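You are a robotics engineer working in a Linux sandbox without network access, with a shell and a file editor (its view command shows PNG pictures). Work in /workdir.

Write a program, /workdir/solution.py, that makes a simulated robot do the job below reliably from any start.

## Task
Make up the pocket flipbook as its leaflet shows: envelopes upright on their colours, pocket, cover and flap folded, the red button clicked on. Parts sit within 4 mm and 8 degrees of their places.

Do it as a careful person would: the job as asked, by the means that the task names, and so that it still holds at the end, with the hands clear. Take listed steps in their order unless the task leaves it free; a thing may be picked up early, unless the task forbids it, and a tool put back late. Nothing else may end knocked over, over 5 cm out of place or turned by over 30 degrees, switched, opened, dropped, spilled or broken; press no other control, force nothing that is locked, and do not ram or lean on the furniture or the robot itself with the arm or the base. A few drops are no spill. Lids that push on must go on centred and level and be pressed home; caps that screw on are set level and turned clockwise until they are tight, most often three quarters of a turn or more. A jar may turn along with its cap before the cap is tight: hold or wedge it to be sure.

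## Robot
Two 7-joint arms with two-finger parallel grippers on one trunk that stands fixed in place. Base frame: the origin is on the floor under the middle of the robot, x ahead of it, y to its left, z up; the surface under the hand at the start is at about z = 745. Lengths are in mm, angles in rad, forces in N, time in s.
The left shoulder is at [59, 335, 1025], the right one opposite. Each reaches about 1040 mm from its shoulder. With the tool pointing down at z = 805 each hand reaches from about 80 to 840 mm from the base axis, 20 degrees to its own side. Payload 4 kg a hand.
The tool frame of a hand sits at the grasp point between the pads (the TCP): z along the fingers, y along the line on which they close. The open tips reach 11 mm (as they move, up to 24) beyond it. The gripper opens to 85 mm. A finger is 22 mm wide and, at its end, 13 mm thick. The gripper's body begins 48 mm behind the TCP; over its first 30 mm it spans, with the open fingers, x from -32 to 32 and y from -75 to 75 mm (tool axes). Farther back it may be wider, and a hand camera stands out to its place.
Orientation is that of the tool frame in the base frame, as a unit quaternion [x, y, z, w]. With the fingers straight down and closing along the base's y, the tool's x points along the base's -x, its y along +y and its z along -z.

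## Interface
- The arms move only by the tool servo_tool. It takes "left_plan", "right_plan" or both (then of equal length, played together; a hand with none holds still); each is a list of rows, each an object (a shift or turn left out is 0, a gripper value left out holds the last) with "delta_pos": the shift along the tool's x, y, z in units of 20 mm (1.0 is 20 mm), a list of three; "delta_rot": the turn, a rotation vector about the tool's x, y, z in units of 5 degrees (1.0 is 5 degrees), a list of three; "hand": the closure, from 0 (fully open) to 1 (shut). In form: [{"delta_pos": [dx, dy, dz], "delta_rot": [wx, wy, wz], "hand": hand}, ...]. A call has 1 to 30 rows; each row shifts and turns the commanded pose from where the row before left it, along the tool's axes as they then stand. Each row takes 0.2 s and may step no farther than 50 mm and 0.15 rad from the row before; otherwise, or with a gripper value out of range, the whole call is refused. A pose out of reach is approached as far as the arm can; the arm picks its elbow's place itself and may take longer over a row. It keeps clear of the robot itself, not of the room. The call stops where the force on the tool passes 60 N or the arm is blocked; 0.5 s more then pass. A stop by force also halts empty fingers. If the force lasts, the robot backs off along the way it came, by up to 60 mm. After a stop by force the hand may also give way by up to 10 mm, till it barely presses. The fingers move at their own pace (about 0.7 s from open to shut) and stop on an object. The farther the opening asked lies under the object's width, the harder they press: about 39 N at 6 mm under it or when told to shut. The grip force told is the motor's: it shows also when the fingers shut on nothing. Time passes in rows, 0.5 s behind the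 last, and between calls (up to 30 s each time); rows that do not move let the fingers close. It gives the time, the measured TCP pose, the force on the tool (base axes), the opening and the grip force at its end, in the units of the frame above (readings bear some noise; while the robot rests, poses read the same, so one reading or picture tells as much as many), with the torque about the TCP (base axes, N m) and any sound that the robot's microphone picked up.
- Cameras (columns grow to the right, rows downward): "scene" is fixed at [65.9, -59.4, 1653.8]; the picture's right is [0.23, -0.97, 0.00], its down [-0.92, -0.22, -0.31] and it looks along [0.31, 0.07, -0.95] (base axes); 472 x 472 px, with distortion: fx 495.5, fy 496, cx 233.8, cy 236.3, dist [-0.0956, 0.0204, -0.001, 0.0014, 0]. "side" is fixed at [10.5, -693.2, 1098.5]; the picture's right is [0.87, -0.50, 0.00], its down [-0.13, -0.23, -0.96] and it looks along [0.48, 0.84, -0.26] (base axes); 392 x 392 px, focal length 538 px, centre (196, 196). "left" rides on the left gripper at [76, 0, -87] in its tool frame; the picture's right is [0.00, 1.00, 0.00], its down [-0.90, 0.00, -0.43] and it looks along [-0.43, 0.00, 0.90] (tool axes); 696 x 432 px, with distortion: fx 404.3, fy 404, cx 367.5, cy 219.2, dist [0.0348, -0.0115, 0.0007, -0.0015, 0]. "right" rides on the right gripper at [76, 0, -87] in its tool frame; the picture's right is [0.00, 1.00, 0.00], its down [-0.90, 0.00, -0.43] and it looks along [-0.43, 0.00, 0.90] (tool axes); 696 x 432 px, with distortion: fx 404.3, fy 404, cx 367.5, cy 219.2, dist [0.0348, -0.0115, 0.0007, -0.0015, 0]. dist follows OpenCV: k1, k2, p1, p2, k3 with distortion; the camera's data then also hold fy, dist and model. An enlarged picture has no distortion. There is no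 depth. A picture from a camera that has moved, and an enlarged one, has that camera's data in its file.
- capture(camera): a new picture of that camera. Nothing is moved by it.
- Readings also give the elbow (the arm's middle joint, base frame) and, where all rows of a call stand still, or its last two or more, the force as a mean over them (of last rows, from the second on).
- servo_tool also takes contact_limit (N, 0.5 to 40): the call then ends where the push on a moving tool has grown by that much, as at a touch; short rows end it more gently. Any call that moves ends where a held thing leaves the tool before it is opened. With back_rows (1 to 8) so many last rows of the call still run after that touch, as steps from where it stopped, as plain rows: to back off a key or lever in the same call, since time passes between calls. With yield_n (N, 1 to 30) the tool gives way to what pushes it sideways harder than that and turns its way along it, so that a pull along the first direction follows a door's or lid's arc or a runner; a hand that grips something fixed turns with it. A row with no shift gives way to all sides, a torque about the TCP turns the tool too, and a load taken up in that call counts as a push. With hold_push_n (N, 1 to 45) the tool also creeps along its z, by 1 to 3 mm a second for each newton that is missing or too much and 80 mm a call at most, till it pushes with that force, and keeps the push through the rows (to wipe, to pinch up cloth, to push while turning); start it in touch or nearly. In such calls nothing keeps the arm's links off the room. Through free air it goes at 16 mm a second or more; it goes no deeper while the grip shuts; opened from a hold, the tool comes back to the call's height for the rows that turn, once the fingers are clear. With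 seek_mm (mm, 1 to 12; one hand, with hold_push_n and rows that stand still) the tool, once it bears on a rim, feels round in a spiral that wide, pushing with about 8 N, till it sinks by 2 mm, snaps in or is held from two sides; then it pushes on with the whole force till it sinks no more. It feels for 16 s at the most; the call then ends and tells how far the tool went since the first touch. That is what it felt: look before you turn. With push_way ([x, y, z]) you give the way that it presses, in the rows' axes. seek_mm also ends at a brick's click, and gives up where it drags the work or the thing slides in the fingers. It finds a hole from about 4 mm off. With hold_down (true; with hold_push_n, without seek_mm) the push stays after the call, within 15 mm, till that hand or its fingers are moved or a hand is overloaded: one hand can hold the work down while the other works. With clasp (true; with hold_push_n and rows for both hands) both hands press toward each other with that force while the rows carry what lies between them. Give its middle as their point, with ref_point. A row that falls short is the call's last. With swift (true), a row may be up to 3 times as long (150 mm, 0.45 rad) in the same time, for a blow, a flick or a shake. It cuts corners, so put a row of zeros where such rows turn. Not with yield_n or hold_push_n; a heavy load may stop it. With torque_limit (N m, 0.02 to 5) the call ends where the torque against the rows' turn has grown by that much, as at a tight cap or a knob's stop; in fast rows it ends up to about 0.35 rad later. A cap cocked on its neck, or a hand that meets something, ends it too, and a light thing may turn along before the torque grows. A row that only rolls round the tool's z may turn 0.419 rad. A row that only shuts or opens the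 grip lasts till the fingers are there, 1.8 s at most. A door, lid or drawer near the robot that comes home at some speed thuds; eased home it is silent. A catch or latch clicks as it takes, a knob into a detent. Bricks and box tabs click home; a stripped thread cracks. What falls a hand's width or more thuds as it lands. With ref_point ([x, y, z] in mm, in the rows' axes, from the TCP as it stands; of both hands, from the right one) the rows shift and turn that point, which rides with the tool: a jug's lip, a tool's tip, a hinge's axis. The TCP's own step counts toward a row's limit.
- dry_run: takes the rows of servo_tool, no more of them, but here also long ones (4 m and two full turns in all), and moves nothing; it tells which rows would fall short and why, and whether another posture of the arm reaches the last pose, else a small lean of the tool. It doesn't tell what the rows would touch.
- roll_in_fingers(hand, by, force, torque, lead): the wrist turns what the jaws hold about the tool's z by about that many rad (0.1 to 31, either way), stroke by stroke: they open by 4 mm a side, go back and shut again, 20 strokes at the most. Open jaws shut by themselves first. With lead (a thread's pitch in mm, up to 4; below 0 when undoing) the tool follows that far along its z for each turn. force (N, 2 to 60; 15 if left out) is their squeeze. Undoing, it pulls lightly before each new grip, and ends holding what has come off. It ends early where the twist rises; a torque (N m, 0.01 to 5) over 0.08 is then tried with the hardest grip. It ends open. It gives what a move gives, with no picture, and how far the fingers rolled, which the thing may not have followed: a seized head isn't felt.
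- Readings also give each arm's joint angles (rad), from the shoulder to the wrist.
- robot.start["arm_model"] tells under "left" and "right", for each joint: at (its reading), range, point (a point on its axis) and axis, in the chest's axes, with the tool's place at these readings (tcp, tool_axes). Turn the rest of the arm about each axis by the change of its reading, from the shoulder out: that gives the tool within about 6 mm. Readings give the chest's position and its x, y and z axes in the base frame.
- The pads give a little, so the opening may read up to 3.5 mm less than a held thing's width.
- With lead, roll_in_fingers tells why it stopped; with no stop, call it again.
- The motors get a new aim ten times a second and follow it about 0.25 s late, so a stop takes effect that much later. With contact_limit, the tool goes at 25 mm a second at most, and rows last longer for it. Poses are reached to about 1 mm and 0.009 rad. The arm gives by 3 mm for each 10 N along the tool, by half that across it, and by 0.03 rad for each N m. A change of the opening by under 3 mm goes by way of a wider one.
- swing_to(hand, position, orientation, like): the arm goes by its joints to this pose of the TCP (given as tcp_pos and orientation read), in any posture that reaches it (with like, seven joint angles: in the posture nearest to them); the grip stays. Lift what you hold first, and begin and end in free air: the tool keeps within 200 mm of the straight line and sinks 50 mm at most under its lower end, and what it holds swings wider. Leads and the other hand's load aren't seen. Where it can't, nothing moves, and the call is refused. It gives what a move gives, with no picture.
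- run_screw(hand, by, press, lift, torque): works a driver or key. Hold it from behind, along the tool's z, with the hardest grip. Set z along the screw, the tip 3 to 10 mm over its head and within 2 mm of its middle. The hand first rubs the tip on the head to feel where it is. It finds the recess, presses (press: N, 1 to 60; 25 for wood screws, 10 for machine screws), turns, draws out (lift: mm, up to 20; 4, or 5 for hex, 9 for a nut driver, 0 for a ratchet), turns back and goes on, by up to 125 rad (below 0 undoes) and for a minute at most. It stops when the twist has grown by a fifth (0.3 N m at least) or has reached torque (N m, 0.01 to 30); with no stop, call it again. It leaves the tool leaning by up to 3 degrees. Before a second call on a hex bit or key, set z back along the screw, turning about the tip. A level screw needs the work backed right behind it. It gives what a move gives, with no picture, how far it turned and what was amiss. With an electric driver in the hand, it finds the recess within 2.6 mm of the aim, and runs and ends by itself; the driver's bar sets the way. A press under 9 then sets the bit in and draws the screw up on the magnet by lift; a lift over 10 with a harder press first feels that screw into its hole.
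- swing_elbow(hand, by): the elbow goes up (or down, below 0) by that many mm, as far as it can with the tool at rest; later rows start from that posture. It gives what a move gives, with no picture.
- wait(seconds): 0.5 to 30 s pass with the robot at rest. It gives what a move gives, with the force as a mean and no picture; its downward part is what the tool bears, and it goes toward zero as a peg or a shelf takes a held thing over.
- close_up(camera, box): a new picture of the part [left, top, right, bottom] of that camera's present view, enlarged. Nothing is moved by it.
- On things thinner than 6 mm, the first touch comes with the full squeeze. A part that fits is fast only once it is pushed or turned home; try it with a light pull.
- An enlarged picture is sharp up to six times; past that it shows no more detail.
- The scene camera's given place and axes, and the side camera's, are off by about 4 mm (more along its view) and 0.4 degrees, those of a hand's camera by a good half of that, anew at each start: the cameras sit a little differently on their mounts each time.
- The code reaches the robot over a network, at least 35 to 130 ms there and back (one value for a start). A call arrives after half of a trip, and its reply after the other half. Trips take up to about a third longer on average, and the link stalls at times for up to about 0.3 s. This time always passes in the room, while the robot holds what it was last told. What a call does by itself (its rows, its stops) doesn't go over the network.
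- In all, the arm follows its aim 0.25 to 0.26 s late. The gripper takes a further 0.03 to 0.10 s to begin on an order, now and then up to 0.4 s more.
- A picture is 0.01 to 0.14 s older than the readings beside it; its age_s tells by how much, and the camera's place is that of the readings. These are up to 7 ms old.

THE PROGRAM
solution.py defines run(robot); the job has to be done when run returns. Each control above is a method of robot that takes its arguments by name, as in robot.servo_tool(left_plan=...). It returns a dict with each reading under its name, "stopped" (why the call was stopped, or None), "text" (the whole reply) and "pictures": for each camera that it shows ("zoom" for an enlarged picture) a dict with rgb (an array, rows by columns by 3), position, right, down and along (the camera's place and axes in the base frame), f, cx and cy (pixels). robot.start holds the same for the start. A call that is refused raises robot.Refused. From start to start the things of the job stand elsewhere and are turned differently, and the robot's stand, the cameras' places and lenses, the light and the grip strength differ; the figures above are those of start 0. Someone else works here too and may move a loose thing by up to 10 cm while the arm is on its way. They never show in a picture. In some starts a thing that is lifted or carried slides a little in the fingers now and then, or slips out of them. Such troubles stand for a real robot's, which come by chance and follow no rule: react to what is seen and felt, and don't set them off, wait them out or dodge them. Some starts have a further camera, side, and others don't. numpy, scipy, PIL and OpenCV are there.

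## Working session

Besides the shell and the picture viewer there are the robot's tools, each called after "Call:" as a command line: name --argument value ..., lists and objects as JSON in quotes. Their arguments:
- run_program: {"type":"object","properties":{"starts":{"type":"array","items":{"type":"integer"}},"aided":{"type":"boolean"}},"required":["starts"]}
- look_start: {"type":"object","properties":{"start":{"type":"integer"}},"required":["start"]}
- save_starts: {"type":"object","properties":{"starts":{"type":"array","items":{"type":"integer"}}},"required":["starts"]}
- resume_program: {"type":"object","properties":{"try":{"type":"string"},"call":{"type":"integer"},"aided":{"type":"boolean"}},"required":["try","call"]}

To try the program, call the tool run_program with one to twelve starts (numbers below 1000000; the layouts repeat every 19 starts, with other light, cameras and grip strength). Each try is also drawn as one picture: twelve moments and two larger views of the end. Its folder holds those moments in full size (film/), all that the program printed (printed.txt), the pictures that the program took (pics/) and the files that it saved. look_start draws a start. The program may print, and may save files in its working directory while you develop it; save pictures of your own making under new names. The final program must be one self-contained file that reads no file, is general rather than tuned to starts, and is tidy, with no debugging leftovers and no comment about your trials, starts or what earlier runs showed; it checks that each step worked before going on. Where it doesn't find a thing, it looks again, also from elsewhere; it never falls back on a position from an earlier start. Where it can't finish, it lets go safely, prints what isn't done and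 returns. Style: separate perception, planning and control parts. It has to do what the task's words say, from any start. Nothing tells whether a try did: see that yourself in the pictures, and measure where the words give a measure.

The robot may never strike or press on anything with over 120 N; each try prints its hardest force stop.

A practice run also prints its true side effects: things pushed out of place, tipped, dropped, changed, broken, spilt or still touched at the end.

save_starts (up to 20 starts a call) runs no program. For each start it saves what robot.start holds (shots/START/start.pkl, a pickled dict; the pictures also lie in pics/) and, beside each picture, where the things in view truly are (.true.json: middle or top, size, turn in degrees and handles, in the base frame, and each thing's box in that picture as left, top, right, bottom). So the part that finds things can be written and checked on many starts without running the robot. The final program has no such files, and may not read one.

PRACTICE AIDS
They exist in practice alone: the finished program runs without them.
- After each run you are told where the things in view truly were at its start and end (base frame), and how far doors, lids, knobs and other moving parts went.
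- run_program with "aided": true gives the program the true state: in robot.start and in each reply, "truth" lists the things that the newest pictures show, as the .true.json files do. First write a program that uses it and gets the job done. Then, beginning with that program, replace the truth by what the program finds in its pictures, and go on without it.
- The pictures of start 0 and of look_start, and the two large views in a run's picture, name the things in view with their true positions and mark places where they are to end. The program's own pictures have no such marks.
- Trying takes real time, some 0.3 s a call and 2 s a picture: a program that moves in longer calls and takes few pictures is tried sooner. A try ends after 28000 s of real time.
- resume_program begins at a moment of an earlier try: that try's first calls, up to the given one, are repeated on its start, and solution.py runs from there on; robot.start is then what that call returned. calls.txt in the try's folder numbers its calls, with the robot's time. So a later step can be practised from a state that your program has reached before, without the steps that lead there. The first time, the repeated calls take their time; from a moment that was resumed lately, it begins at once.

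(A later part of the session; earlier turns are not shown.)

```bash
cd /workdir && cat src/c_kin.py src/d_hand.py src/e_ctl.py; cat build.py wrap.py; cat lg.sh
```

```text
# ======================================================================== planning

def tool(roll=0.0, lean=0.0, toward=0.0):
    """Tool axes. Roll 0 closes along u with the camera toward -v; the wrist leans toward an azimuth."""
    return turn(heading(toward + 90), lean) @ turn(UP, 90 + roll) @ np.diag([-1.0, 1.0, -1.0])


def tip_reach(width):
    """How far the fingertips stand out beyond the TCP at this opening."""
    return float(np.interp(width, [0, 20, 43, 60, 73, 85], [24, 24, 22.1, 19, 15.3, 10.8]))


def tips_at(point, axes, width=0.0):
    """The pose that has the middle between the fingertips at a point."""
    return np.asarray(point, float) - axes[:, 2] * tip_reach(width), axes


def lowest_tip(axes):
    """From the TCP to the lowest spot of the shut fingertips."""
    corners = np.array([[x, y, tip_reach(0)] for x in (-8, 8) for y in (-PAD, PAD)]) @ axes.T
    return corners[corners[:, 2] < corners[:, 2].min() + 0.3].mean(0)


def pressing(point, axes):
    """The pose in which the shut fingers bear on a point from above."""
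    return np.asarray(point, float) - lowest_tip(axes), axes


def raised(pose, by):
    return pose[0] + by * UP, pose[1]


def backed(pose, by):
    """A pose drawn back along the fingers."""
    return pose[0] - by * pose[1][:, 2], pose[1]




class Kinematics:
    """One arm's joints: exact forward model, and postures from its ideal shoulder-elbow-wrist form."""

    def __init__(self, model, chest):
        self.at = np.array(model["at"])
        self.range = np.array(model["range"])
        self.points = np.array(model["point"]) + chest
        self.axes = np.array(model["axis"])
        self.axes /= np.linalg.norm(self.axes, axis=1)[:, None]
        self.tcp = np.array(model["tcp"]) + chest
        self.rot = Rotation.from_matrix(np.array(model["tool_axes"]).T).as_matrix()
        tcp, self.rot_zero, points, axes = self.forward(np.zeros(7))
        self.signs = np.sign([axes[i][1 if i % 2 else 2] for i in range(7)])
        self.shoulder = np.array([points[0][0], points[0][1], points[1][2]])
        self.upper, self.fore, self.hand = np.diff([points[1][2], points[3][2], points[5][2], tcp[2]])
        self.outward = np.sign(self.shoulder[1])

    def forward(self, joints):
        rot, shift, points, axes = np.eye(3), np.zeros(3), [], []
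        turns = Rotation.from_rotvec(self.axes * (joints - self.at)[:, None]).as_matrix()
        for axis, point, step in zip(self.axes, self.points, turns):
            points.append(rot @ point + shift)
            axes.append(rot @ axis)
            shift = shift + rot @ (point - step @ point)
            rot = rot @ step
        return rot @ self.tcp + shift, rot @ self.rot, np.array(points), np.array(axes)

    def posture(self, pos, rot, swivel):
        """Joint angles with the elbow swung outward from the top by `swivel` degrees, or None."""
        wrist = pos - self.hand * rot[:, 2]
        span = np.linalg.norm(wrist - self.shoulder)
        bend = (span ** 2 - self.upper ** 2 - self.fore ** 2) / (2 * self.upper * self.fore)
        if abs(bend) >= 1:
            return None
        line = (wrist - self.shoulder) / span
        top = UP - line * line[2]
        top /= np.linalg.norm(top)
        angle = np.radians(swivel)
        out = np.cos(angle) * top + np.sin(angle) * self.outward * cross(top, line)
        along = (span ** 2 + self.upper ** 2 - self.fore ** 2) / (2 * span)
        elbow = self.shoulder + along * line + np.sqrt(self.upper ** 2 - along ** 2) * out
        upper, fore = (elbow - self.shoulder) / self.upper, (wrist - elbow) / self.fore
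        hinge = cross(upper, fore)
        hinge /= np.linalg.norm(hinge)
        first = zyz(np.column_stack([cross(hinge, upper), hinge, upper]))
        last = zyz(np.array([cross(hinge, fore), hinge, fore]) @ rot @ self.rot_zero.T)
        return np.array([*first, np.arccos(bend), *last]) * self.signs

    def refined(self, joints, pose):
        """The posture near `joints` that reaches the pose with the exact model."""
        for _ in range(3):
            tcp, rot, points, axes = self.forward(joints)
            rates = np.vstack([np.cross(axes, tcp - points).T, self.hand * axes.T])
            error = np.r_[pose[0] - tcp, self.hand * Rotation.from_matrix(pose[1] @ rot.T).as_rotvec()]
            joints = joints + np.linalg.lstsq(rates, error, rcond=0.01)[0]
        return joints

    def reaching(self, pose, swivel):
        """The exact posture for a pose and a swivel, or None."""
        joints = self.posture(*pose, swivel)
        return None if joints is None else self.refined(joints, pose)

    def ease(self, joints):
        """The least distance (rad) of a posture from a joint's stop or from a singular joint."""
        if joints is None:
            return -1.0
        room = np.minimum(joints - self.range[:, 0], self.range[:, 1] - joints)
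        room[3] = min(3 * (self.range[3, 1] - joints[3]), joints[3] - 0.2)
        return float(min(room.min(), abs(joints[1]) - 0.05, abs(joints[5]) - 0.1))

    def ease_along(self, poses, swivel):
        """The least ease of poses that follow each other, below 0 if a joint would have to pass its stop."""
        postures = [self.posture(*pose, swivel) for pose in poses]
        ease = min(map(self.ease, postures))
        return -0.5 if ease > -0.5 and np.ptp(postures, axis=0).max() > np.pi else ease

    def best_swivel(self, poses, swivels=range(-20, 81, 10)):
        """The elbow's swivel that suits all these poses best, and their least ease with it."""
        eases = {swivel: self.ease_along(poses, swivel) for swivel in swivels}
        best = max(eases, key=lambda swivel: min(eases[swivel], 0.6) - 0.002 * abs(swivel - 30))
        return best, eases[best]

    def strain(self, poses):
        """A cost, in the units of mm of clearance, that grows as the poses come near the arm's limits."""
        return 100 * max(0.0, 0.3 - self.best_swivel(poses, (-20, 10, 40, 70))[1])

    def forearm(self, joints):
        """Points on the skin of the forearm."""
        _, _, points, axes = self.forward(joints)
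        ring = 55 * CIRCLE[::4, :2] @ np.array([axes[3], cross(axes[3], axes[4])])
        return (np.linspace(points[3], points[5], 10)[:, None] + ring).reshape(-1, 3)

    def body(self, joints, width):
        return np.vstack([skin(self.forward(joints)[:2], width), self.forearm(joints)])


def zyz(m):
    return np.arctan2(m[1, 2], m[0, 2]), np.arccos(np.clip(m[2, 2], -1, 1)), np.arctan2(m[2, 1], -m[2, 0])


def box_points(x, y, z, gap):
    grids = [np.linspace(a, b, int(abs(b - a) / gap) + 2) for a, b in (x, y, z)]
    points = np.stack(np.meshgrid(*grids, indexing="ij"), -1)
    shell = np.ones(points.shape[:3], bool)
    shell[1:-1, 1:-1, 1:-1] = False
    return points[shell]


def tube_points(radius, z, gap):
    angles = np.linspace(0, 2 * np.pi, int(2 * np.pi * radius / gap))
    return np.array([[radius * np.cos(a), radius * np.sin(a), k]
                     for a in angles for k in np.linspace(*z, int(abs(z[1] - z[0]) / gap) + 2)])


@lru_cache(None)
def hand_points(width):
    """Points on the skin of the gripper, its camera and the wrist, in the tool's axes."""
    tip, half = tip_reach(width), width / 2
    finger = np.vstack([
        box_points((-11, 11), (half, half + PAD), (tip - 38, tip), 4),
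        box_points((-11, 11), (half + PAD, half + 13), (tip - 38, tip - 6.5), 4),
        box_points((-14.5, 14.5), (half, min(half + 33, 75)), (tip - 61, tip - 33), 7),
        box_points((-19, 19), (0, half / 2 + 17), (-70, tip - 58), 8),
        box_points((-14, 14), (58, 75), (-70, -33), 7),
        box_points((-14, 14), (40, 70), (-95, -70), 8)])
    return np.vstack([
        finger, finger * [1, -1, 1], box_points((-19, 19), (-42, 42), (-100, -50), 10),
        tube_points(38, (-165, -98), 12), tube_points(42, (-260, -165), 14), tube_points(50, (-360, -260), 16),
        box_points((-55, -30), (-18, 18), (-122, -80), 10), box_points((65, 100), (-16, 16), (-118, -82), 9),
        box_points((35, 70), (-6, 6), (-125, -103), 10), box_points((35, 80), (-50, 50), (-163, -135), 12)])


def skin(pose, width):
    return pose[0] + hand_points(round(width)) @ pose[1].T


# ======================================================================== control

def closure(width):
    return float(np.clip(1 - width / FULL_OPEN, 0, 1))


class Arm:
    """One arm: keeps the pose that was commanded and turns waypoints into rows."""

    def __init__(self, robot, name, readings):
        self.robot, self.name, self.readings = robot, name, readings
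        self.model = Kinematics(robot.start["arm_model"][name], np.array(readings["chest position"]))
        self.clicked = False
        self.sync()

    @property
    def pos(self):
        return np.array(self.readings[self.name + "_tcp_pos"], float)

    @property
    def rot(self):
        return Rotation.from_quat(self.readings[self.name + "_orientation"]).as_matrix()

    @property
    def force(self):
        return np.array(self.readings[self.name + "_ft_force"], float)

    @property
    def torque(self):
        return np.array(self.readings[self.name + "_moment"], float)

    @property
    def width(self):
        return float(self.readings[self.name + "_gripper_width"])

    @property
    def squeeze(self):
        return float(self.readings[self.name + "_finger_force"])

    @property
    def joints(self):
        return np.array(self.readings[self.name + "_joint angles"], float)

    @property
    def tip(self):
        """Where the shut fingers are lowest."""
        return self.pos + lowest_tip(self.aim_rot)

    def holds(self, width):
        return -1.3 < self.width - width < 3 and self.squeeze > 2.5

    def sync(self):
        self.aim, self.aim_rot = self.pos, self.rot

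    def trim(self):
        """With the hand unloaded, take out part of the drift that pressing leaves between command and pose."""
        self.aim = (self.aim + self.pos) / 2

    def rows(self, way, step, turn_step):
        pos, rot, rows = self.aim, self.aim_rot, []
        for goal, goal_rot in way:
            spin = Rotation.from_matrix(rot.T @ goal_rot).as_rotvec()
            count = max(1, int(np.ceil(max(np.linalg.norm(goal - pos) / step, np.linalg.norm(spin) / turn_step))))
            for _ in range(count):
                rows.append({"delta_pos": (rot.T @ (goal - pos) / count / 20).tolist(),
                             "delta_rot": (np.degrees(spin / count) / 5).tolist()})
                rot = rot @ Rotation.from_rotvec(spin / count).as_matrix()
            pos = goal
        return rows

    def play(self, rows, **limits):
        """Run rows; True if they were stopped before their end."""
        for first in range(0, len(rows), 30):
            reply = self.robot.servo_tool(**{self.name + "_plan": rows[first:first + 30]}, **limits)
            self.readings.update(reply)
            self.clicked |= any(sound in reply["text"].partition("heard:")[2] for sound in ("snap", "click"))
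            if reply["stopped"] or self.name + " hand out of reach" in reply["text"]:
                self.sync()
                return True
        return False

    def follow(self, way, step=40.0, turn_step=0.12, width=None, rest=0, **limits):
        rows = self.rows(way, step, turn_step) + [{} for _ in range(rest)]
        if width is not None:
            rows[0]["hand"] = closure(width)
        self.aim, self.aim_rot = way[-1]
        return self.play(rows, **limits)

    def go(self, pose, **options):
        return self.follow([pose], **options)

    def shift(self, by, **options):
        return self.go((self.aim + by, self.aim_rot), **options)

    def settle(self, pose, within=0.6, **options):
        """Go to a pose in free air, and take out the error with which it was reached."""
        self.go(pose, **options)
        for _ in range(3):
            error = pose[0] - self.pos
            if np.linalg.norm(error) < within:
                break
            self.shift(0.7 * error)

    def touch(self, by, limit, step=2.0):
        """Move in a line until something is felt; True if it was."""
        start, rot, line = self.aim, self.aim_rot, unit(by)
        felt = self.shift(by, step=step, contact_limit=limit)
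        if felt:
            self.aim, self.aim_rot = start + line * ((self.pos - start) @ line), rot
        return felt

    def press(self, force, way=-UP, along=(), turned=0.0, step=3.0, lead=3, stay=False):
        """Push with a force while moving through the shifts `along`; with `stay` the push lasts after the call."""
        start, rot = self.aim, self.aim_rot
        end, end_rot = start + (along[-1] if len(along) else 0), turn(UP, turned) @ rot
        rows = [{} for _ in range(lead)] + self.rows([(start + by, end_rot) for by in along], step, 0.035)
        self.play(rows, hold_push_n=force, push_way=(rot.T @ way).tolist(), **({"hold_down": True} if stay else {}))
        give = 0.15 + 0.15 * (rot[:, 2] @ way) ** 2
        self.aim, self.aim_rot = end + way * ((self.pos - end) @ way - give * (self.force @ way)), end_rot

    def hold(self, force, depth=16.0):
        """Feel for the work below, and keep bearing down on it."""
        self.touch(-depth * UP, 3)
        self.press(force, stay=True)

    def rock(self, side, degrees, **options):
        """Turn the hand about the tip of the finger on one side, so that the other finger rises."""
        pivot = self.aim + self.aim_rot @ [0, side * (self.width / 2 + PAD), tip_reach(self.width)]
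        spin = turn(self.aim_rot[:, 0], side * degrees)
        self.go((pivot + spin @ (self.aim - pivot), spin @ self.aim_rot), **options)

    def level(self):
        """Bear on the ground with open fingers, and rock the hand about the one that carries till both do."""
        self.press(4, self.aim_rot[:, 2], lead=5)
        torque = self.torque @ self.rot[:, 0]
        if abs(torque) > 0.1:
            self.rock(-np.sign(torque), -3, turn_step=0.004, torque_limit=0.7 * abs(torque))
            self.press(4, self.aim_rot[:, 2], lead=4)

    def grip(self, width):
        self.play([{"hand": closure(width)}, {}])

    def swing(self, pose, joints):
        """Go to a pose by the joints; True if it was reached."""
        self.readings.update(self.robot.swing_to(
            hand=self.name, position=pose[0].tolist(), orientation=Rotation.from_matrix(pose[1]).as_quat().tolist(),
            like=joints.tolist()))
        reached = np.linalg.norm(self.pos - pose[0]) < 10
        self.aim, self.aim_rot = pose if reached else (self.pos, self.rot)
        return reached


class Body:
    """Both arms, moved through the air clear of each other and of the room."""

    def __init__(self, robot, room):
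        readings = dict(robot.start)
        self.robot = robot
        self.arms = {hand: Arm(robot, hand, readings) for hand in HANDS}
        self.planner = Planner({hand: arm.model for hand, arm in self.arms.items()}, room)

    def beside(self, arm):
        """The space that the other arm takes up."""
        other = self.arms["right" if arm.name == "left" else "left"]
        return cKDTree(other.model.body(other.joints, other.width))

    def rise(self, arm, height=50.0):
        """Draw the fingers back along their line till they are this high."""
        missing = TABLE + height - skin((arm.pos, arm.rot), arm.width)[:, 2].min()
        if missing > 3:
            arm.go(backed((arm.pos, arm.aim_rot), missing / max(0.5, -arm.aim_rot[2, 2])), step=15)

    def travel(self, arm, poses, width=None):
        """Go to the first of the poses, in a posture that suits them all."""
        self.rise(arm)
        if width is not None and abs(width - arm.width) > 1.5:
            arm.grip(width)
        for _ in range(3):
            joints = arm.joints
            for way in self.planner.routes(arm.name, joints, arm.width, poses, self.beside(arm)):
                try:
                    if all(arm.swing(pose, posture) for pose, posture in way):
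                        return
                except self.robot.Refused:
                    pass
                if np.abs(arm.joints - joints).max() > 0.02:
                    break
            else:
                break
        raise Failed(f"the {arm.name} arm found no free way")

    def approach(self, arm, pose, width, then=(), above=8.0):
        """Travel to a pose, and come down along the fingers to just above it."""
        self.travel(arm, [backed(raised(pose, above), 70), pose, *then], width)
        arm.go(raised(pose, above), step=20)

    def park(self, arm):
        pose = parked(arm.model)
        if np.linalg.norm(arm.pos - pose[0]) > 20:
            self.travel(arm, [pose])

    def make_way(self, hand, free=HANDS):
        """The arm of this hand, with the other one parked if it is free."""
        for other in set(free) - {hand}:
            self.park(self.arms[other])
        return self.arms[hand]
"""build.py final | dev [first=K from=RUN last=K watch=a,b exp=file]"""
import sys,glob,base64,pickle,re
src=''.join(open(f).read() for f in sorted(glob.glob('/workdir/src/[a-f]_*.py')))
src=re.sub(r'\n{4,}','\n\n\n',src)
o=dict(a.split('=') for a in sys.argv[2:])
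if sys.argv[1]=='dev':
    first=int(o.get('first',0)); st=''
    if 'from' in o:
        f=glob.glob(f"/workdir/runs/{o['from']}*/state{first}.pkl")[0]; b=open(f,'rb').read(); st=base64.b64encode(b).decode(); print('resume',f.split('/')[3],'call',pickle.loads(b)['n'])
    src+=f"\nFIRST={first};LAST={int(o.get('last',99))};WATCH={o.get('watch','').split(',')!r};STATE={st!r}\n"+open('/workdir/wrap.py').read()
    if 'exp' in o: src+=open(o['exp']).read()
compile(src,'solution.py','exec'); open('/workdir/solution.py','w').write(src)


# ---- development wrapper
import pickle, time, base64, traceback
from PIL import Image
np.set_printoptions(precision=1, suppress=True, linewidth=170)
class Tap:
    def __init__(s, robot, n): s.r = robot; s.start = robot.start; s.Refused = robot.Refused; s.n = n; s.truth = []
    def __getattr__(s, name):
        f = getattr(s.r, name)
        def call(**kw):
            s.n += 1
            try: o = f(**kw)
            except s.Refused as e: s.n -= 1; print('  refused', name, str(e)[:60]); raise
            s.truth = o.get('truth', s.truth)
            if name in ('servo_tool', 'swing_to'):
                t = [e for e in o['text'].split('chest axes')[-1].split('\n')[1:] if 'changed by as much' not in e and e.strip()]
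                if t or (o['stopped'] and 'changed by as much' not in o['stopped']): print('  >>', s.n, name, (o['stopped'] or '')[:150], [e[:150] for e in t])
            return o
        return call
J = None
import builtins
LOG = None
def print(*a, **k):
    global LOG
    LOG = LOG or open('log.txt', 'w'); builtins.print(*a, file=LOG, flush=True)
    if str(a[0]).startswith(('FAILED', 'ALL DONE')): builtins.print(*a)
def caller(k=2):
    import sys
    f = sys._getframe(k); names = []
    while f and len(names) < 2:
        if f.f_code.co_name not in ('call', 'go', 'shift', 'follow', '<lambda>', 'w', '<genexpr>', 'f'): names.append(f.f_code.co_name)
        f = f.f_back
    return '<'.join(names)
_wrap = Eyes.wrap
def wrap_save(self, camera, picture):
    v = _wrap(self, camera, picture); name = f'v{self.robot.n:03d}_{camera}'
    Image.fromarray(picture['rgb']).save(name + '.png')
    d = {k: x for k, x in picture.items() if k != 'rgb'}
    d.update(truth=self.robot.truth, mount=v.mount, corr=self.corrections[camera].copy(), book=J.book and (*J.book.origin[:2], J.book.yaw),
             hands=[((a.pos, a.rot), a.width) for a in self.arms.values()] if camera in self.arms else [])
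    pickle.dump(d, open(name + '.pkl', 'wb')); return v
Eyes.wrap = wrap_save
CAMS = {}
def info(tag, c=(-10, -5, 25), r=100):
    T = []
    for cam in ('side', 'scene'):
        if cam not in CAMS: continue
        v = CAMS[cam]; p = J.book.at(c); px = v.project(p); h = r * v.scale(p)
        b = np.clip([px - h, px + h], 0, v.size).astype(int)
        if np.any(b[1] - b[0] < 20): continue
        o = J.body.robot.close_up(camera=cam, box=b.ravel().tolist()); T += o.get('truth', [])
        Image.fromarray(o['pictures']['zoom']['rgb']).save(f'i{J.body.robot.n:03d}_{tag}_{cam}.png')
    global INFO; INFO = T
    d = {t['name'].split()[-1]: t['now'] for t in T if 'now' in t}
    bk = [(J.book.local(t['centre']) - [0, 0, 10], round(t['yaw'] - J.book.yaw, 1), t['tilt']) for t in T if t['name'] == 'scored flipbook']
    env = []
    if bk and 'spine' in d and 'cover' in d:
        t = [t for t in T if t['name'] == 'scored flipbook'][0]; B = Frame(*t['centre'][:2], t['yaw']); A = d['spine'] + d['cover']; root = COVER.point(d['spine'], A, 0, 0, 0)
        for c in {tuple(t['centre']): t for t in T if 'hook' in t['name'] and (t['tilt'] > 2 or t['centre'][2] > 749)}.values():
            p = B.local(c['centre']) - root; env.append(f"(r{p @ COVER.along(A):.1f} v{p[1]:.1f} n{p @ COVER.along(A + 90):.1f} t{c['tilt'] - A:.0f})")
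    print('   #', tag, ' '.join(f'{k[0]}{d[k]:.0f}' for k in ('gusset', 'pocket', 'spine', 'cover', 'wing', 'flap') if k in d), *(bk[0] if bk else ()), *sorted(env, key=lambda e: 'v-' in e), flush=True)
def log(cls, name, show):
    f = getattr(cls, name)
    def w(self, *a, **k):
        r = f(self, *a, **k); show(self, r, a, k); return r
    setattr(cls, name, w)
def at(a): return J.book.local(tips_at([0, 0, 0], a.rot, a.width)[0] * -1 + a.pos if a.width > 3 else a.tip)
def arm_line(tag):
    def show(a, r, args, k):
        print(f' {a.robot.n} {caller(3)} {a.name[0]} {tag}', '' if r is None else r, at(a), 'F', np.round(a.force @ J.book.rot), f'w{a.width:.1f}/{a.squeeze:.0f}')
        if caller(3).split('<')[0] in WATCH or caller(3).split('<')[-1] in WATCH: info(tag)
    return show
log(Arm, 'level', lambda a, r, args, k: print('   level', np.round(a.torque @ a.rot, 2).tolist(), np.degrees(a.rot[2, :2]), at(a)))
for n in ('touch', 'press', 'grip'): log(Arm, n, lambda a, r, args, k, n=n: J.book and arm_line(n)(a, r, args, k))
log(Arm, 'follow', lambda a, r, args, k: len(args[0]) > 1 and arm_line('follow')(a, r, args, k))
def fm(F): return F and f'({F.origin[0]:.1f},{F.origin[1]:.1f},{F.yaw:.1f},h{F.height:.0f}' + (f',t{np.degrees(np.arccos(min(1, F.normal[2]))):.0f})' if F.normal[2] < 1 else ')')
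def err(F, key):
    t = [t for t in J.body.robot.truth if key(t['name'])]
    if not t or not F: return ''
    t = min(t, key=lambda t: np.linalg.norm(t['centre'] - F.origin)); return f"err {F.local(t['centre'])[:2]} {wrap(t['yaw'] - F.yaw):.1f} z{t['centre'][2] - 746.5:.0f} t{t['tilt']}"
log(Finder, 'see', lambda s, r, a, k: print(f' {s.body.robot.n} see', a[0], r, fm(s.things[a[0]]), err(s.things[a[0]], lambda n: ('button' if a[0] == 'button' else 'hook') in n)))
log(Finder, 'still_there', lambda s, r, a, k: r or print(f' {s.body.robot.n} NOT still there', a[0]))
log(Job, 'take', lambda s, r, a, k: r or print(f' {s.body.robot.n} TAKE FAILED', a[0], len(s.planner.balked), at(a[1]), a[1].force))
log(Job, 'envelope_offset', lambda s, r, a, k: print(f' offset {r:.1f}'))
for n in ('shows_pocket_folded', 'shows_book_shut'):
    globals()[n] = (lambda f, n: lambda *a: (r := f(*a), print('  ', n, r))[0])(globals()[n], n)
log(Finder, 'see_book', lambda s, r, a, k: print(f' {s.body.robot.n} book', r, fm(s.book), f'{s.cover_angle:.1f}', err(s.book, lambda n: n == 'scored flipbook')))
log(Finder, 'survey', lambda s, r, a, k: print(' corr', *s.eyes.corrections.values(), 'book', fm(s.book), 'leaflet', fm(s.room.leaflet)))
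log(Planner, 'book_place', lambda s, r, a, k: print(' book_place', a[0].local(r[0].origin)[:2], round(wrap(r[0].yaw - a[0].yaw)), r[1], f'{s.book_cost(*r):.1f}'))
log(Planner, 'button_place', lambda s, r, a, k: print(' button_place', a[2].local(a[0].origin)[:2], r and a[2].local(r.origin)[:2]))
for n in ('find_pin', 'find_snowflake', 'measure_button'):
    def mk(f, n):
        def w(*a, **k):
            r = f(*a, **k)
            if n == 'find_pin' or k.get('held'): print('  ', n, r is not None and J.book.local(getattr(r, 'origin', r)), [(t['name'][-6:], J.book.local(t['centre'])) for t in J.body.robot.truth if t['name'] in ('scored flipbook', 'closure button')])
            elif n == 'find_snowflake' and 3 < a[3] < 50: print('   snowflake', r is not None and (r - a[2]) @ J.book.rot)
            return r
        return w
    globals()[n] = mk(globals()[n], n)
def state():
    f = J.finder; fr = lambda F: F and (*map(float, F.origin[:2]), F.yaw, F.height); bl = lambda B: [(fr(b[0]), *b[1:]) for b in B]
    return dict(lifted=f.lifted, book=fr(f.book), angle=f.cover_angle, things={k: fr(v) for k, v in f.things.items()}, corr=f.eyes.corrections, leaflet=fr(J.room.leaflet),
                rests=bl(J.room.rests), kit=bl(J.room.kit), table=J.room.table, az=J.flap_azimuth, goal=fr(J.goal), aims={h: (a.aim, a.aim_rot) for h, a in J.body.arms.items()},
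                start={k: v for k, v in J.body.robot.start.items() if k in ('arm_model', 'chest position')}, rd={k: v for k, v in J.left.readings.items() if k.startswith(('left_', 'right_'))},
                cams=PICS, n=J.body.robot.n)
def run(robot):
    global J, PICS
    S = pickle.loads(base64.b64decode(STATE)) if STATE else None
    if S:
        for k, v in {**S['start'], **S['rd']}.items(): robot.start.setdefault(k, v)
    tap = Tap(robot, S['n'] if S else 0); J = Job(tap)
    PICS = S['cams'] if S else {c: {**p, 'rgb': p['rgb'].shape} for c, p in robot.start['pictures'].items() if c in ('side', 'scene')}
    for c, p in PICS.items(): CAMS[c] = View({**p, 'rgb': np.zeros(p['rgb'])}, np.eye(3), np.zeros(5))
    if S:
        fr = lambda t: t and Frame(*t); f = J.finder; bl = lambda B: [(fr(b[0]), *b[1:]) for b in B]
        f.book, f.cover_angle, f.things = fr(S['book']), S['angle'], {k: fr(v) for k, v in S['things'].items()}; f.eyes.corrections.update({k: v[:5] for k, v in S['corr'].items()})
        J.room.leaflet, J.room.rests, J.room.kit, J.room.table, J.flap_azimuth = fr(S['leaflet']), bl(S['rests']), bl(S['kit']), S['table'], S['az']
        J.goal = fr(S['goal']); f.lifted = S.get('lifted', set(COLOURS[:max(0, FIRST - 2)]))
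        for h, a in J.body.arms.items(): a.aim, a.aim_rot = S['aims'][h]
    log(Arm, 'settle', lambda a, r, args, k: caller(3).startswith('feel_for_pin') and k.get('within') and (info('probe', (19, 0, 20), 40), print('   true button-pin', [J.book.local(t['centre'])[:2] - J.book.local(b['centre'])[:2] - [19, 0] for t in INFO if 'button' in t['name'] for b in INFO if b['name'] == 'scored flipbook'][:1])))
    if 'experiment' in globals(): return experiment(J)
    for k, (name, step) in enumerate(J.steps()):
        if k < FIRST: continue
        if k > LAST: break
        pickle.dump(state(), open(f'state{k}.pkl', 'wb')); print(f'== {k} {name} @call {tap.n} t={J.left.readings["t"]:.0f}', flush=True)
        try: step()
        except (Failed, robot.Refused) as e:
            print('FAILED', name, e); J.book and info('failed')
            with suppress(Failed, robot.Refused): J.let_go()
            return
        if k >= 6: info(f'done{k}')
    print('ALL DONE', tap.n, J.left.readings['t'])
# lg.sh RUN [from-step [to-step]]
f=$(ls -d /workdir/runs/$1*/log.txt | head -1)
awk -v a=${2:-0} -v b=${3:-99} '/^== /{k=$2} k>=a&&k<=b' $f | grep -v "travel<" | sed 's/<[a-z_]*//; s/  */ /g; s/\[ /[/g; s/\. / /g; s/\.\]/]/g; s/-0 /0 /g' | cut -c1-${4:-170}
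```

```bash
cd /workdir && sh lg.sh 078_start105 1 3 | head -80
```

```text
== 1 making room @call 29 t=88
 book_place [0 0] 0 -105 0.0
 button_place [77.4 -130.3] [-85 85]
 32 see button True (338.2,-78.5,0.0,h0) err [-0.2 0.5] -162.0 z4 t0
 38 close_on_button r grip [77.2 -130 4.8] F [0 1 2] w18.1/41
 >> 40 servo_tool stopped in row 15 (right hand): the held thing left the tool; the commanded pose is now the measured one ['stopped in row 15 (right hand): the held thin
 40 move_button r follow True [-62 54.8 33.6] F [0 0 -0] w0.1/33
 44 see button True (410.1,45.5,0.0,h0) err [-0.1 1.5] -166.0 z6 t0
 button_place [-9.5 -16.4] [-85 85]
== 2 the red envelope @call 44 t=114
 47 see red True (525.8,235.3,-103.1,h13) err [0 1.2] 0.1 z12 t0
 snowflake [0 0 0]
 53 close_on_envelope l grip [-140 163.4 10.4] F [0 1 1] w62.1/15
 >> 55 servo_tool stopped in row 7 (left hand): the held thing left the tool; the commanded pose is now the measured one ['stopped in row 7 (left hand): the held thing le
 59 book True (428.3,43.7,-67.3,h0) 5.3 err [0.5 -0.6] 0.3 z8 t0
 59 see red True (459.4,163.4,-93.0,h1,t2) err [0.4 0.5] 2.0 z4 t10
 62 book True (428.5,43.7,-67.2,h0) 3.2 err [0.5 -0.8] 0.2 z8 t0
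 62 see red True (459.9,162.9,-91.0,h1,t2) err [-0.1 0 ] 0.0 z4 t10
 snowflake [0.2 0.5 0 ]
 66 level l press [-97.9 75.1 1 ] F [0 0 3] w70.6/1
 level [0.1, 0.02, 0.04] [1.3 -0.7] [-97.9 75.1 1 ]
 68 close_on_envelope l grip [-97.1 74.6 1.1] F [1 -1 3] w62.4/12
 72 book True (428.9,45.7,-66.9,h0) 3.7 err [0.7 -0.2] -0.1 z8 t0
 73 lay_envelope l follow False [-92.5 30.5 17.4] F [-1 0 -0] w62.4/12
 snowflake [-0.4 -0.9 0 ]
 78 lay_envelope l touch True [-93.2 32.4 1.9] F [-1 0 1] w62.4/12
 79 release l grip [-93.2 32.4 3.6] F [0 -1 -0] w68.4/0
 81 book True (429.4,45.6,-66.6,h0) 2.2 err [0.4 -0.6] -0.4 z8 t0
 snowflake [0.2 0.5 0 ]
 offset 0.5
 82 press_envelope l grip [-92.9 31.9 42.6] F [1 0 0] w0.3/30
 84 press_envelope l touch True [-93.8 30.2 3.9] F [-1 -1 0] w0.3/31
 85 press_envelope l press [-93.3 31 3.5] F [-1 -1 10] w0.3/31
== 3 the cream envelope @call 86 t=179
 89 see cream True (442.3,254.9,-102.9,h13) err [-0.2 0.7] -0.1 z12 t0
 snowflake [0 0 0]
 94 close_on_envelope l grip [-187.1 94.6 10.4] F [0 0 0] w61.9/16
 97 book True (429.7,45.4,-66.6,h0) 2.2 err [0.5 0.1] -0.4 z8 t0
 98 lay_envelope l follow False [0.2 -30.1 11.1] F [0 0 1] w61.9/15
 snowflake [0 0 0]
 104 lay_envelope l touch True [-0.4 -31 5.5] F [0 -1 1] w61.9/16
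 105 release l grip [-1.2 -31.5 7.8] F [0 0 1] w69.1/0
 107 book True (429.0,45.2,-66.6,h0) 5.1 err [0.6 0.8] -0.4 z8 t0
 snowflake [-0.8 6.9 0 ]
 offset 6.9
 110 book True (429.3,45.2,-66.6,h0) 5.1 err [0.5 0.6] -0.4 z8 t0
 110 see cream True (400.9,34.0,-67.0,h11,t25) err [0.1 0.4] 0.0 z10 t23
 112 book True (429.0,45.2,-66.6,h0) 5.1 err [0.6 0.8] -0.4 z8 t0
 112 see cream True (400.4,33.6,-64.0,h11,t22) err [-0.1 1 ] -3.0 z10 t23
 113 book True (429.1,45.2,-66.6,h0) 5.1 err [0.6 0.8] -0.4 z8 t0
 snowflake [-3.3 11.2 0 ]
 offset 11.7
 115 book True (429.3,45.3,-66.6,h0) 5.1 err [0.6 0.6] -0.4 z8 t0
 115 see cream True (400.4,33.9,-68.0,h11,t24) err [0.2 0.9] 1.0 z10 t23
 116 book True (429.2,45.4,-66.6,h0) 5.1 err [0.7 0.5] -0.4 z8 t0
 snowflake [-2 11.8 0 ]
 offset 11.9
 118 book True (429.3,45.6,-66.6,h0) 5.1 err [0.8 0.4] -0.4 z8 t0
 118 see cream True (400.2,34.2,-68.0,h11,t23) err [0.4 1 ] 1.0 z10 t23
 119 book True (429.2,45.5,-66.6,h0) 5.1 err [0.7 0.5] -0.4 z8 t0
 snowflake [-2.9 11 0 ]
 offset 11.4
 121 book True (429.0,45.3,-66.6,h0) 5.1 err [0.6 0.9] -0.4 z8 t0
 121 see cream True (400.0,33.9,-68.0,h11,t23) err [0.3 1.3] 1.0 z10 t23
 122 book True (429.0,45.2,-66.6,h0) 5.1 err [0.6 0.8] -0.4 z8 t0
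 snowflake [-2.9 11 0 ]
 offset 11.4
 124 book True (429.0,45.2,-66.6,h0) 5.1 err [0.6 0.8] -0.4 z8 t0
 124 see cream True (400.3,33.8,-64.0,h11,t22) err [0.1 1 ] -3.0 z10 t23
 125 book True (429.0,45.3,-66.6,h0) 5.1 err [0.7 0.8] -0.4 z8 t0
 snowflake [-2.9 11 0 ]
 offset 11.4
 127 book True (429.2,45.1,-66.6,h0) 5.1 err [0.4 0.7] -0.4 z8 t0
 127 see cream True (400.4,33.6,-68.0,h11,t24) err [-0.1 1 ] 1.0 z10 t23
 128 book True (429.2,45.1,-66.6,h0) 5.1 err [0.4 0.7] -0.4 z8 t0
 snowflake [-2 11.8 0 ]
 offset 11.9
 130 book True (429.4,45.2,-66.6,h0) 5.1 err [0.4 0.5] -0.4 z8 t0
 130 see cream True (400.5,33.7,-64.0,h11,t21) err [-0.1 0.9] -3.0 z10 t23
 131 book True (429.0,45.2,-66.6,h0) 5.1 err [0.6 0.8] -0.4 z8 t0
run 059: gusset squaring in (final 56..72), cover overdrive 98 lands 73..97 OK. cream fallen on book NOT seen (paleness), false positive on blue patch
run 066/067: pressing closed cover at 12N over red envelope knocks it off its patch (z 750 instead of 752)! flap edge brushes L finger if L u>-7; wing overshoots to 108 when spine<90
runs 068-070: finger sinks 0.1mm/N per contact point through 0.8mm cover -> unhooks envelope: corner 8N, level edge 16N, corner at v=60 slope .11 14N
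```

```bash
cd /workdir && for f in runs/0[5-7]*/log.txt; do awk -v n=$(echo $f | cut -d/ -f2) '/^== /{k=$2} /held thing left/{s=s" "k} END{if(s)print n, s}' $f; done; ls -d runs/0[5-7]* | wc -l; grep -l "move_button" runs/0[5-7]*/log.txt | wc -l;  grep -l "feel_for_pin" runs/0[5-7]*/log.txt | wc -l
```

```text
052_start13  5
053_start20  2
055_start49  2
056_start55  5 5
056_start58  5 5
059_start63  3
059_start66  2 2
060_start63  2
060_start67  4
061_start55  2 3
061_start63  2 3 3 3
062_start55   
063_start67  2
063_start68  2
065_start55  2
065_start68  4 4
066_start69  3
071_start82  4
076_start87  5
076_start90  3
078_start100  2
078_start105  1 2
108
61
43
```

```bash
cd /workdir && sh lg.sh 078_start97 1 1 | head -60; sh lg.sh 078_start106 9 10; cat ed.py
```

```text
== 1 making room @call 29 t=90
 book_place [-3 3] 8 -105 0.0
 button_place [90.9 -89.9] [-85 -85]
 32 see button True (267.2,-116.7,0.0,h0) err [0.8 0.7] 43.0 z4 t0
 38 close_on_button r grip [99.9 -73.1 4.8] F [0 0 1] w18.0/32
 40 move_button r follow False [-74.8 -93.8 10.5] F [0 -1 0] w17.7/33
 41 move_button r touch True [-75.5 -93.9 5.3] F [0 0 0] w17.7/33
 42 release r grip [-75.5 -93.9 5.8] F [1 0 0] w26.4/0
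 46 see button True (283.5,59.4,0.0,h0) err [0.5 -0.4] 33.0 z4 t0
 button_place [-85.9 -85.4] None
 49 book True (359.4,-33.0,-102.0,h0) 7.7 err [0.8 0.8] 0.0 z8 t0
 50 slide_book l touch True [-3.7 -0.1 1.3] F [-1 0 1] w85.0/0
 51 level l press [-3.7 0.1 1.2] F [-1 0 4] w85.0/0
 level [-0.0, -0.01, 0.02] [0.2 0 ] [-3.7 0.1 1.2]
 52 slide_book l press [-6.8 4.1 1.1] F [1 -1 7] w85.5/0
 58 book True (361.3,-34.2,-98.3,h0) 7.2 err [-0.4 1.7] 0.3 z8 t0
 button_place [-85.9 -85.4] None
 62 book True (362.2,-33.5,-98.4,h0) 7.7 err [0.4 0.8] 0.4 z8 t0
 63 slide_book l touch True [-4.2 -1.6 1.7] F [0 -1 0] w85.1/0
 64 level l press [-4 -1.2 1.5] F [0 0 4] w85.1/0
 level [-0.02, 0.0, 0.01] [0.2 0 ] [-4 -1.2 1.5]
 65 slide_book l press [-7.5 0.9 1.2] F [-1 -1 7] w85.1/0
 69 book True (362.9,-35.4,-96.8,h0) 7.3 err [-1.6 0.9] -0.2 z8 t0
 button_place [-85.9 -85.4] None
 73 book True (363.3,-33.7,-97.0,h0) 7.6 err [0.2 0.7] -0.0 z8 t0
 74 slide_book l touch True [-3.1 -0.5 1.6] F [0 0 -0] w85.1/0
 75 level l press [-3.1 -0.4 1.4] F [-2 -1 5] w85.1/0
 level [0.04, -0.02, 0.01] [0.2 0 ] [-3.1 -0.4 1.4]
 76 slide_book l press [-6.6 -0.3 1.2] F [1 1 4] w85.3/0
 80 book True (362.8,-35.4,-96.3,h0) 7.0 err [-0.6 1.2] 0.3 z8 t0
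 button_place [-85.9 -85.4] None
 84 book True (363.6,-33.9,-96.4,h0) 8.3 err [1.1 0.5] 0.4 z8 t0
 85 slide_book l touch True [-3.2 -0.2 1.3] F [0 -1 0] w85.3/1
 86 level l press [-3.2 0 1.2] F [-1 -1 4] w85.3/0
 level [0.01, 0.01, -0.01] [0 0] [-3.2 0 1.2]
 87 slide_book l press [-6.6 0.3 1.4] F [0 1 6] w85.6/1
 91 book True (362.8,-35.4,-96.1,h0) 7.0 err [-0.5 1.2] 0.1 z8 t0
 button_place [-85.9 -85.4] None
 95 book True (363.5,-34.1,-96.2,h0) 8.0 err [0.8 0.6] 0.2 z8 t0
 96 slide_book l touch True [-3.8 -0.1 1.4] F [0 -1 -1] w85.4/0
 97 level l press [-3.5 -0.2 1.1] F [-2 -1 5] w85.4/0
 level [-0.04, 0.04, 0.01] [0 0] [-3.5 -0.2 1.1]
 98 slide_book l press [-6.5 -0.5 1.2] F [1 2 5] w85.4/0
 102 book True (362.4,-35.9,-95.9,h0) 6.9 err [-1.1 1.5] -0.1 z8 t0
== 9 the button @call 272 t=546
 277 see button True (480.0,86.7,0.0,h0) err [0 1.3] -111.0 z4 t0
 282 close_on_button l grip [-140.1 102.4 5.2] F [0 0 -0] w18.2/27
 find_pin [19.2 1 17.9] [('ipbook', array([-0.6, 2.1, 9 ])), ('button', array([19.5, -1.1, 43 ]))]
 measure_button [19.8 -0.5 37.3] [('ipbook', array([-0.6, 2.1, 9 ])), ('button', array([19.5, -1.1, 43 ]))]
 # probe g84 p96 s90 c91 w98 f83 [-0.6 1.1 0 ] -0.9 0 (r40.3 v32.9 n1.0 t-0) (r41.6 v-30.1 n2.0 t-0)
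 true button-pin [array([1 , -0.3])]
 >> 295 servo_tool stopped in row 10 (left hand): the force on the tool changed by as much as was asked; the commanded pose now lies on the row's line, as far along as t 
 295 feel_for_pin l touch True [18.6 1.8 18 ] F [1 1 -3] w18.2/27
 296 feel_for_pin l press [19 1.8 17.9] F [-3 0 11] w18.2/27
 297 release l grip [19 1.9 18.5] F [0 -1 0] w25.5/0
 # done9 g84 p96 s90 c91 w98 f83 [-0.6 1.1 -1 ] -0.9 0 (r41.3 v33.0 n2.0 t-0) (r41.6 v-30.1 n2.0 t-0)
== 10 the last check @call 300 t=583
 shows_book_shut True
 # done10 [-0.5 -0.9 0 ] -1.9 0
ALL DONE 310 616.6
def sub(f,*pairs):
    f='/workdir/'+f; s=open(f).read()
    for a,b in zip(pairs[::2],pairs[1::2]):
        assert s.count(a)==1,(f,a,s.count(a)); s=s.replace(a,b)
    open(f,'w').write(s)
def between(f,a,b,new):
    f='/workdir/'+f; s=open(f).read(); i=s.index(a); j=s.index(b,i+1) if b else len(s); open(f,'w').write(s[:i]+new+s[j:])
```

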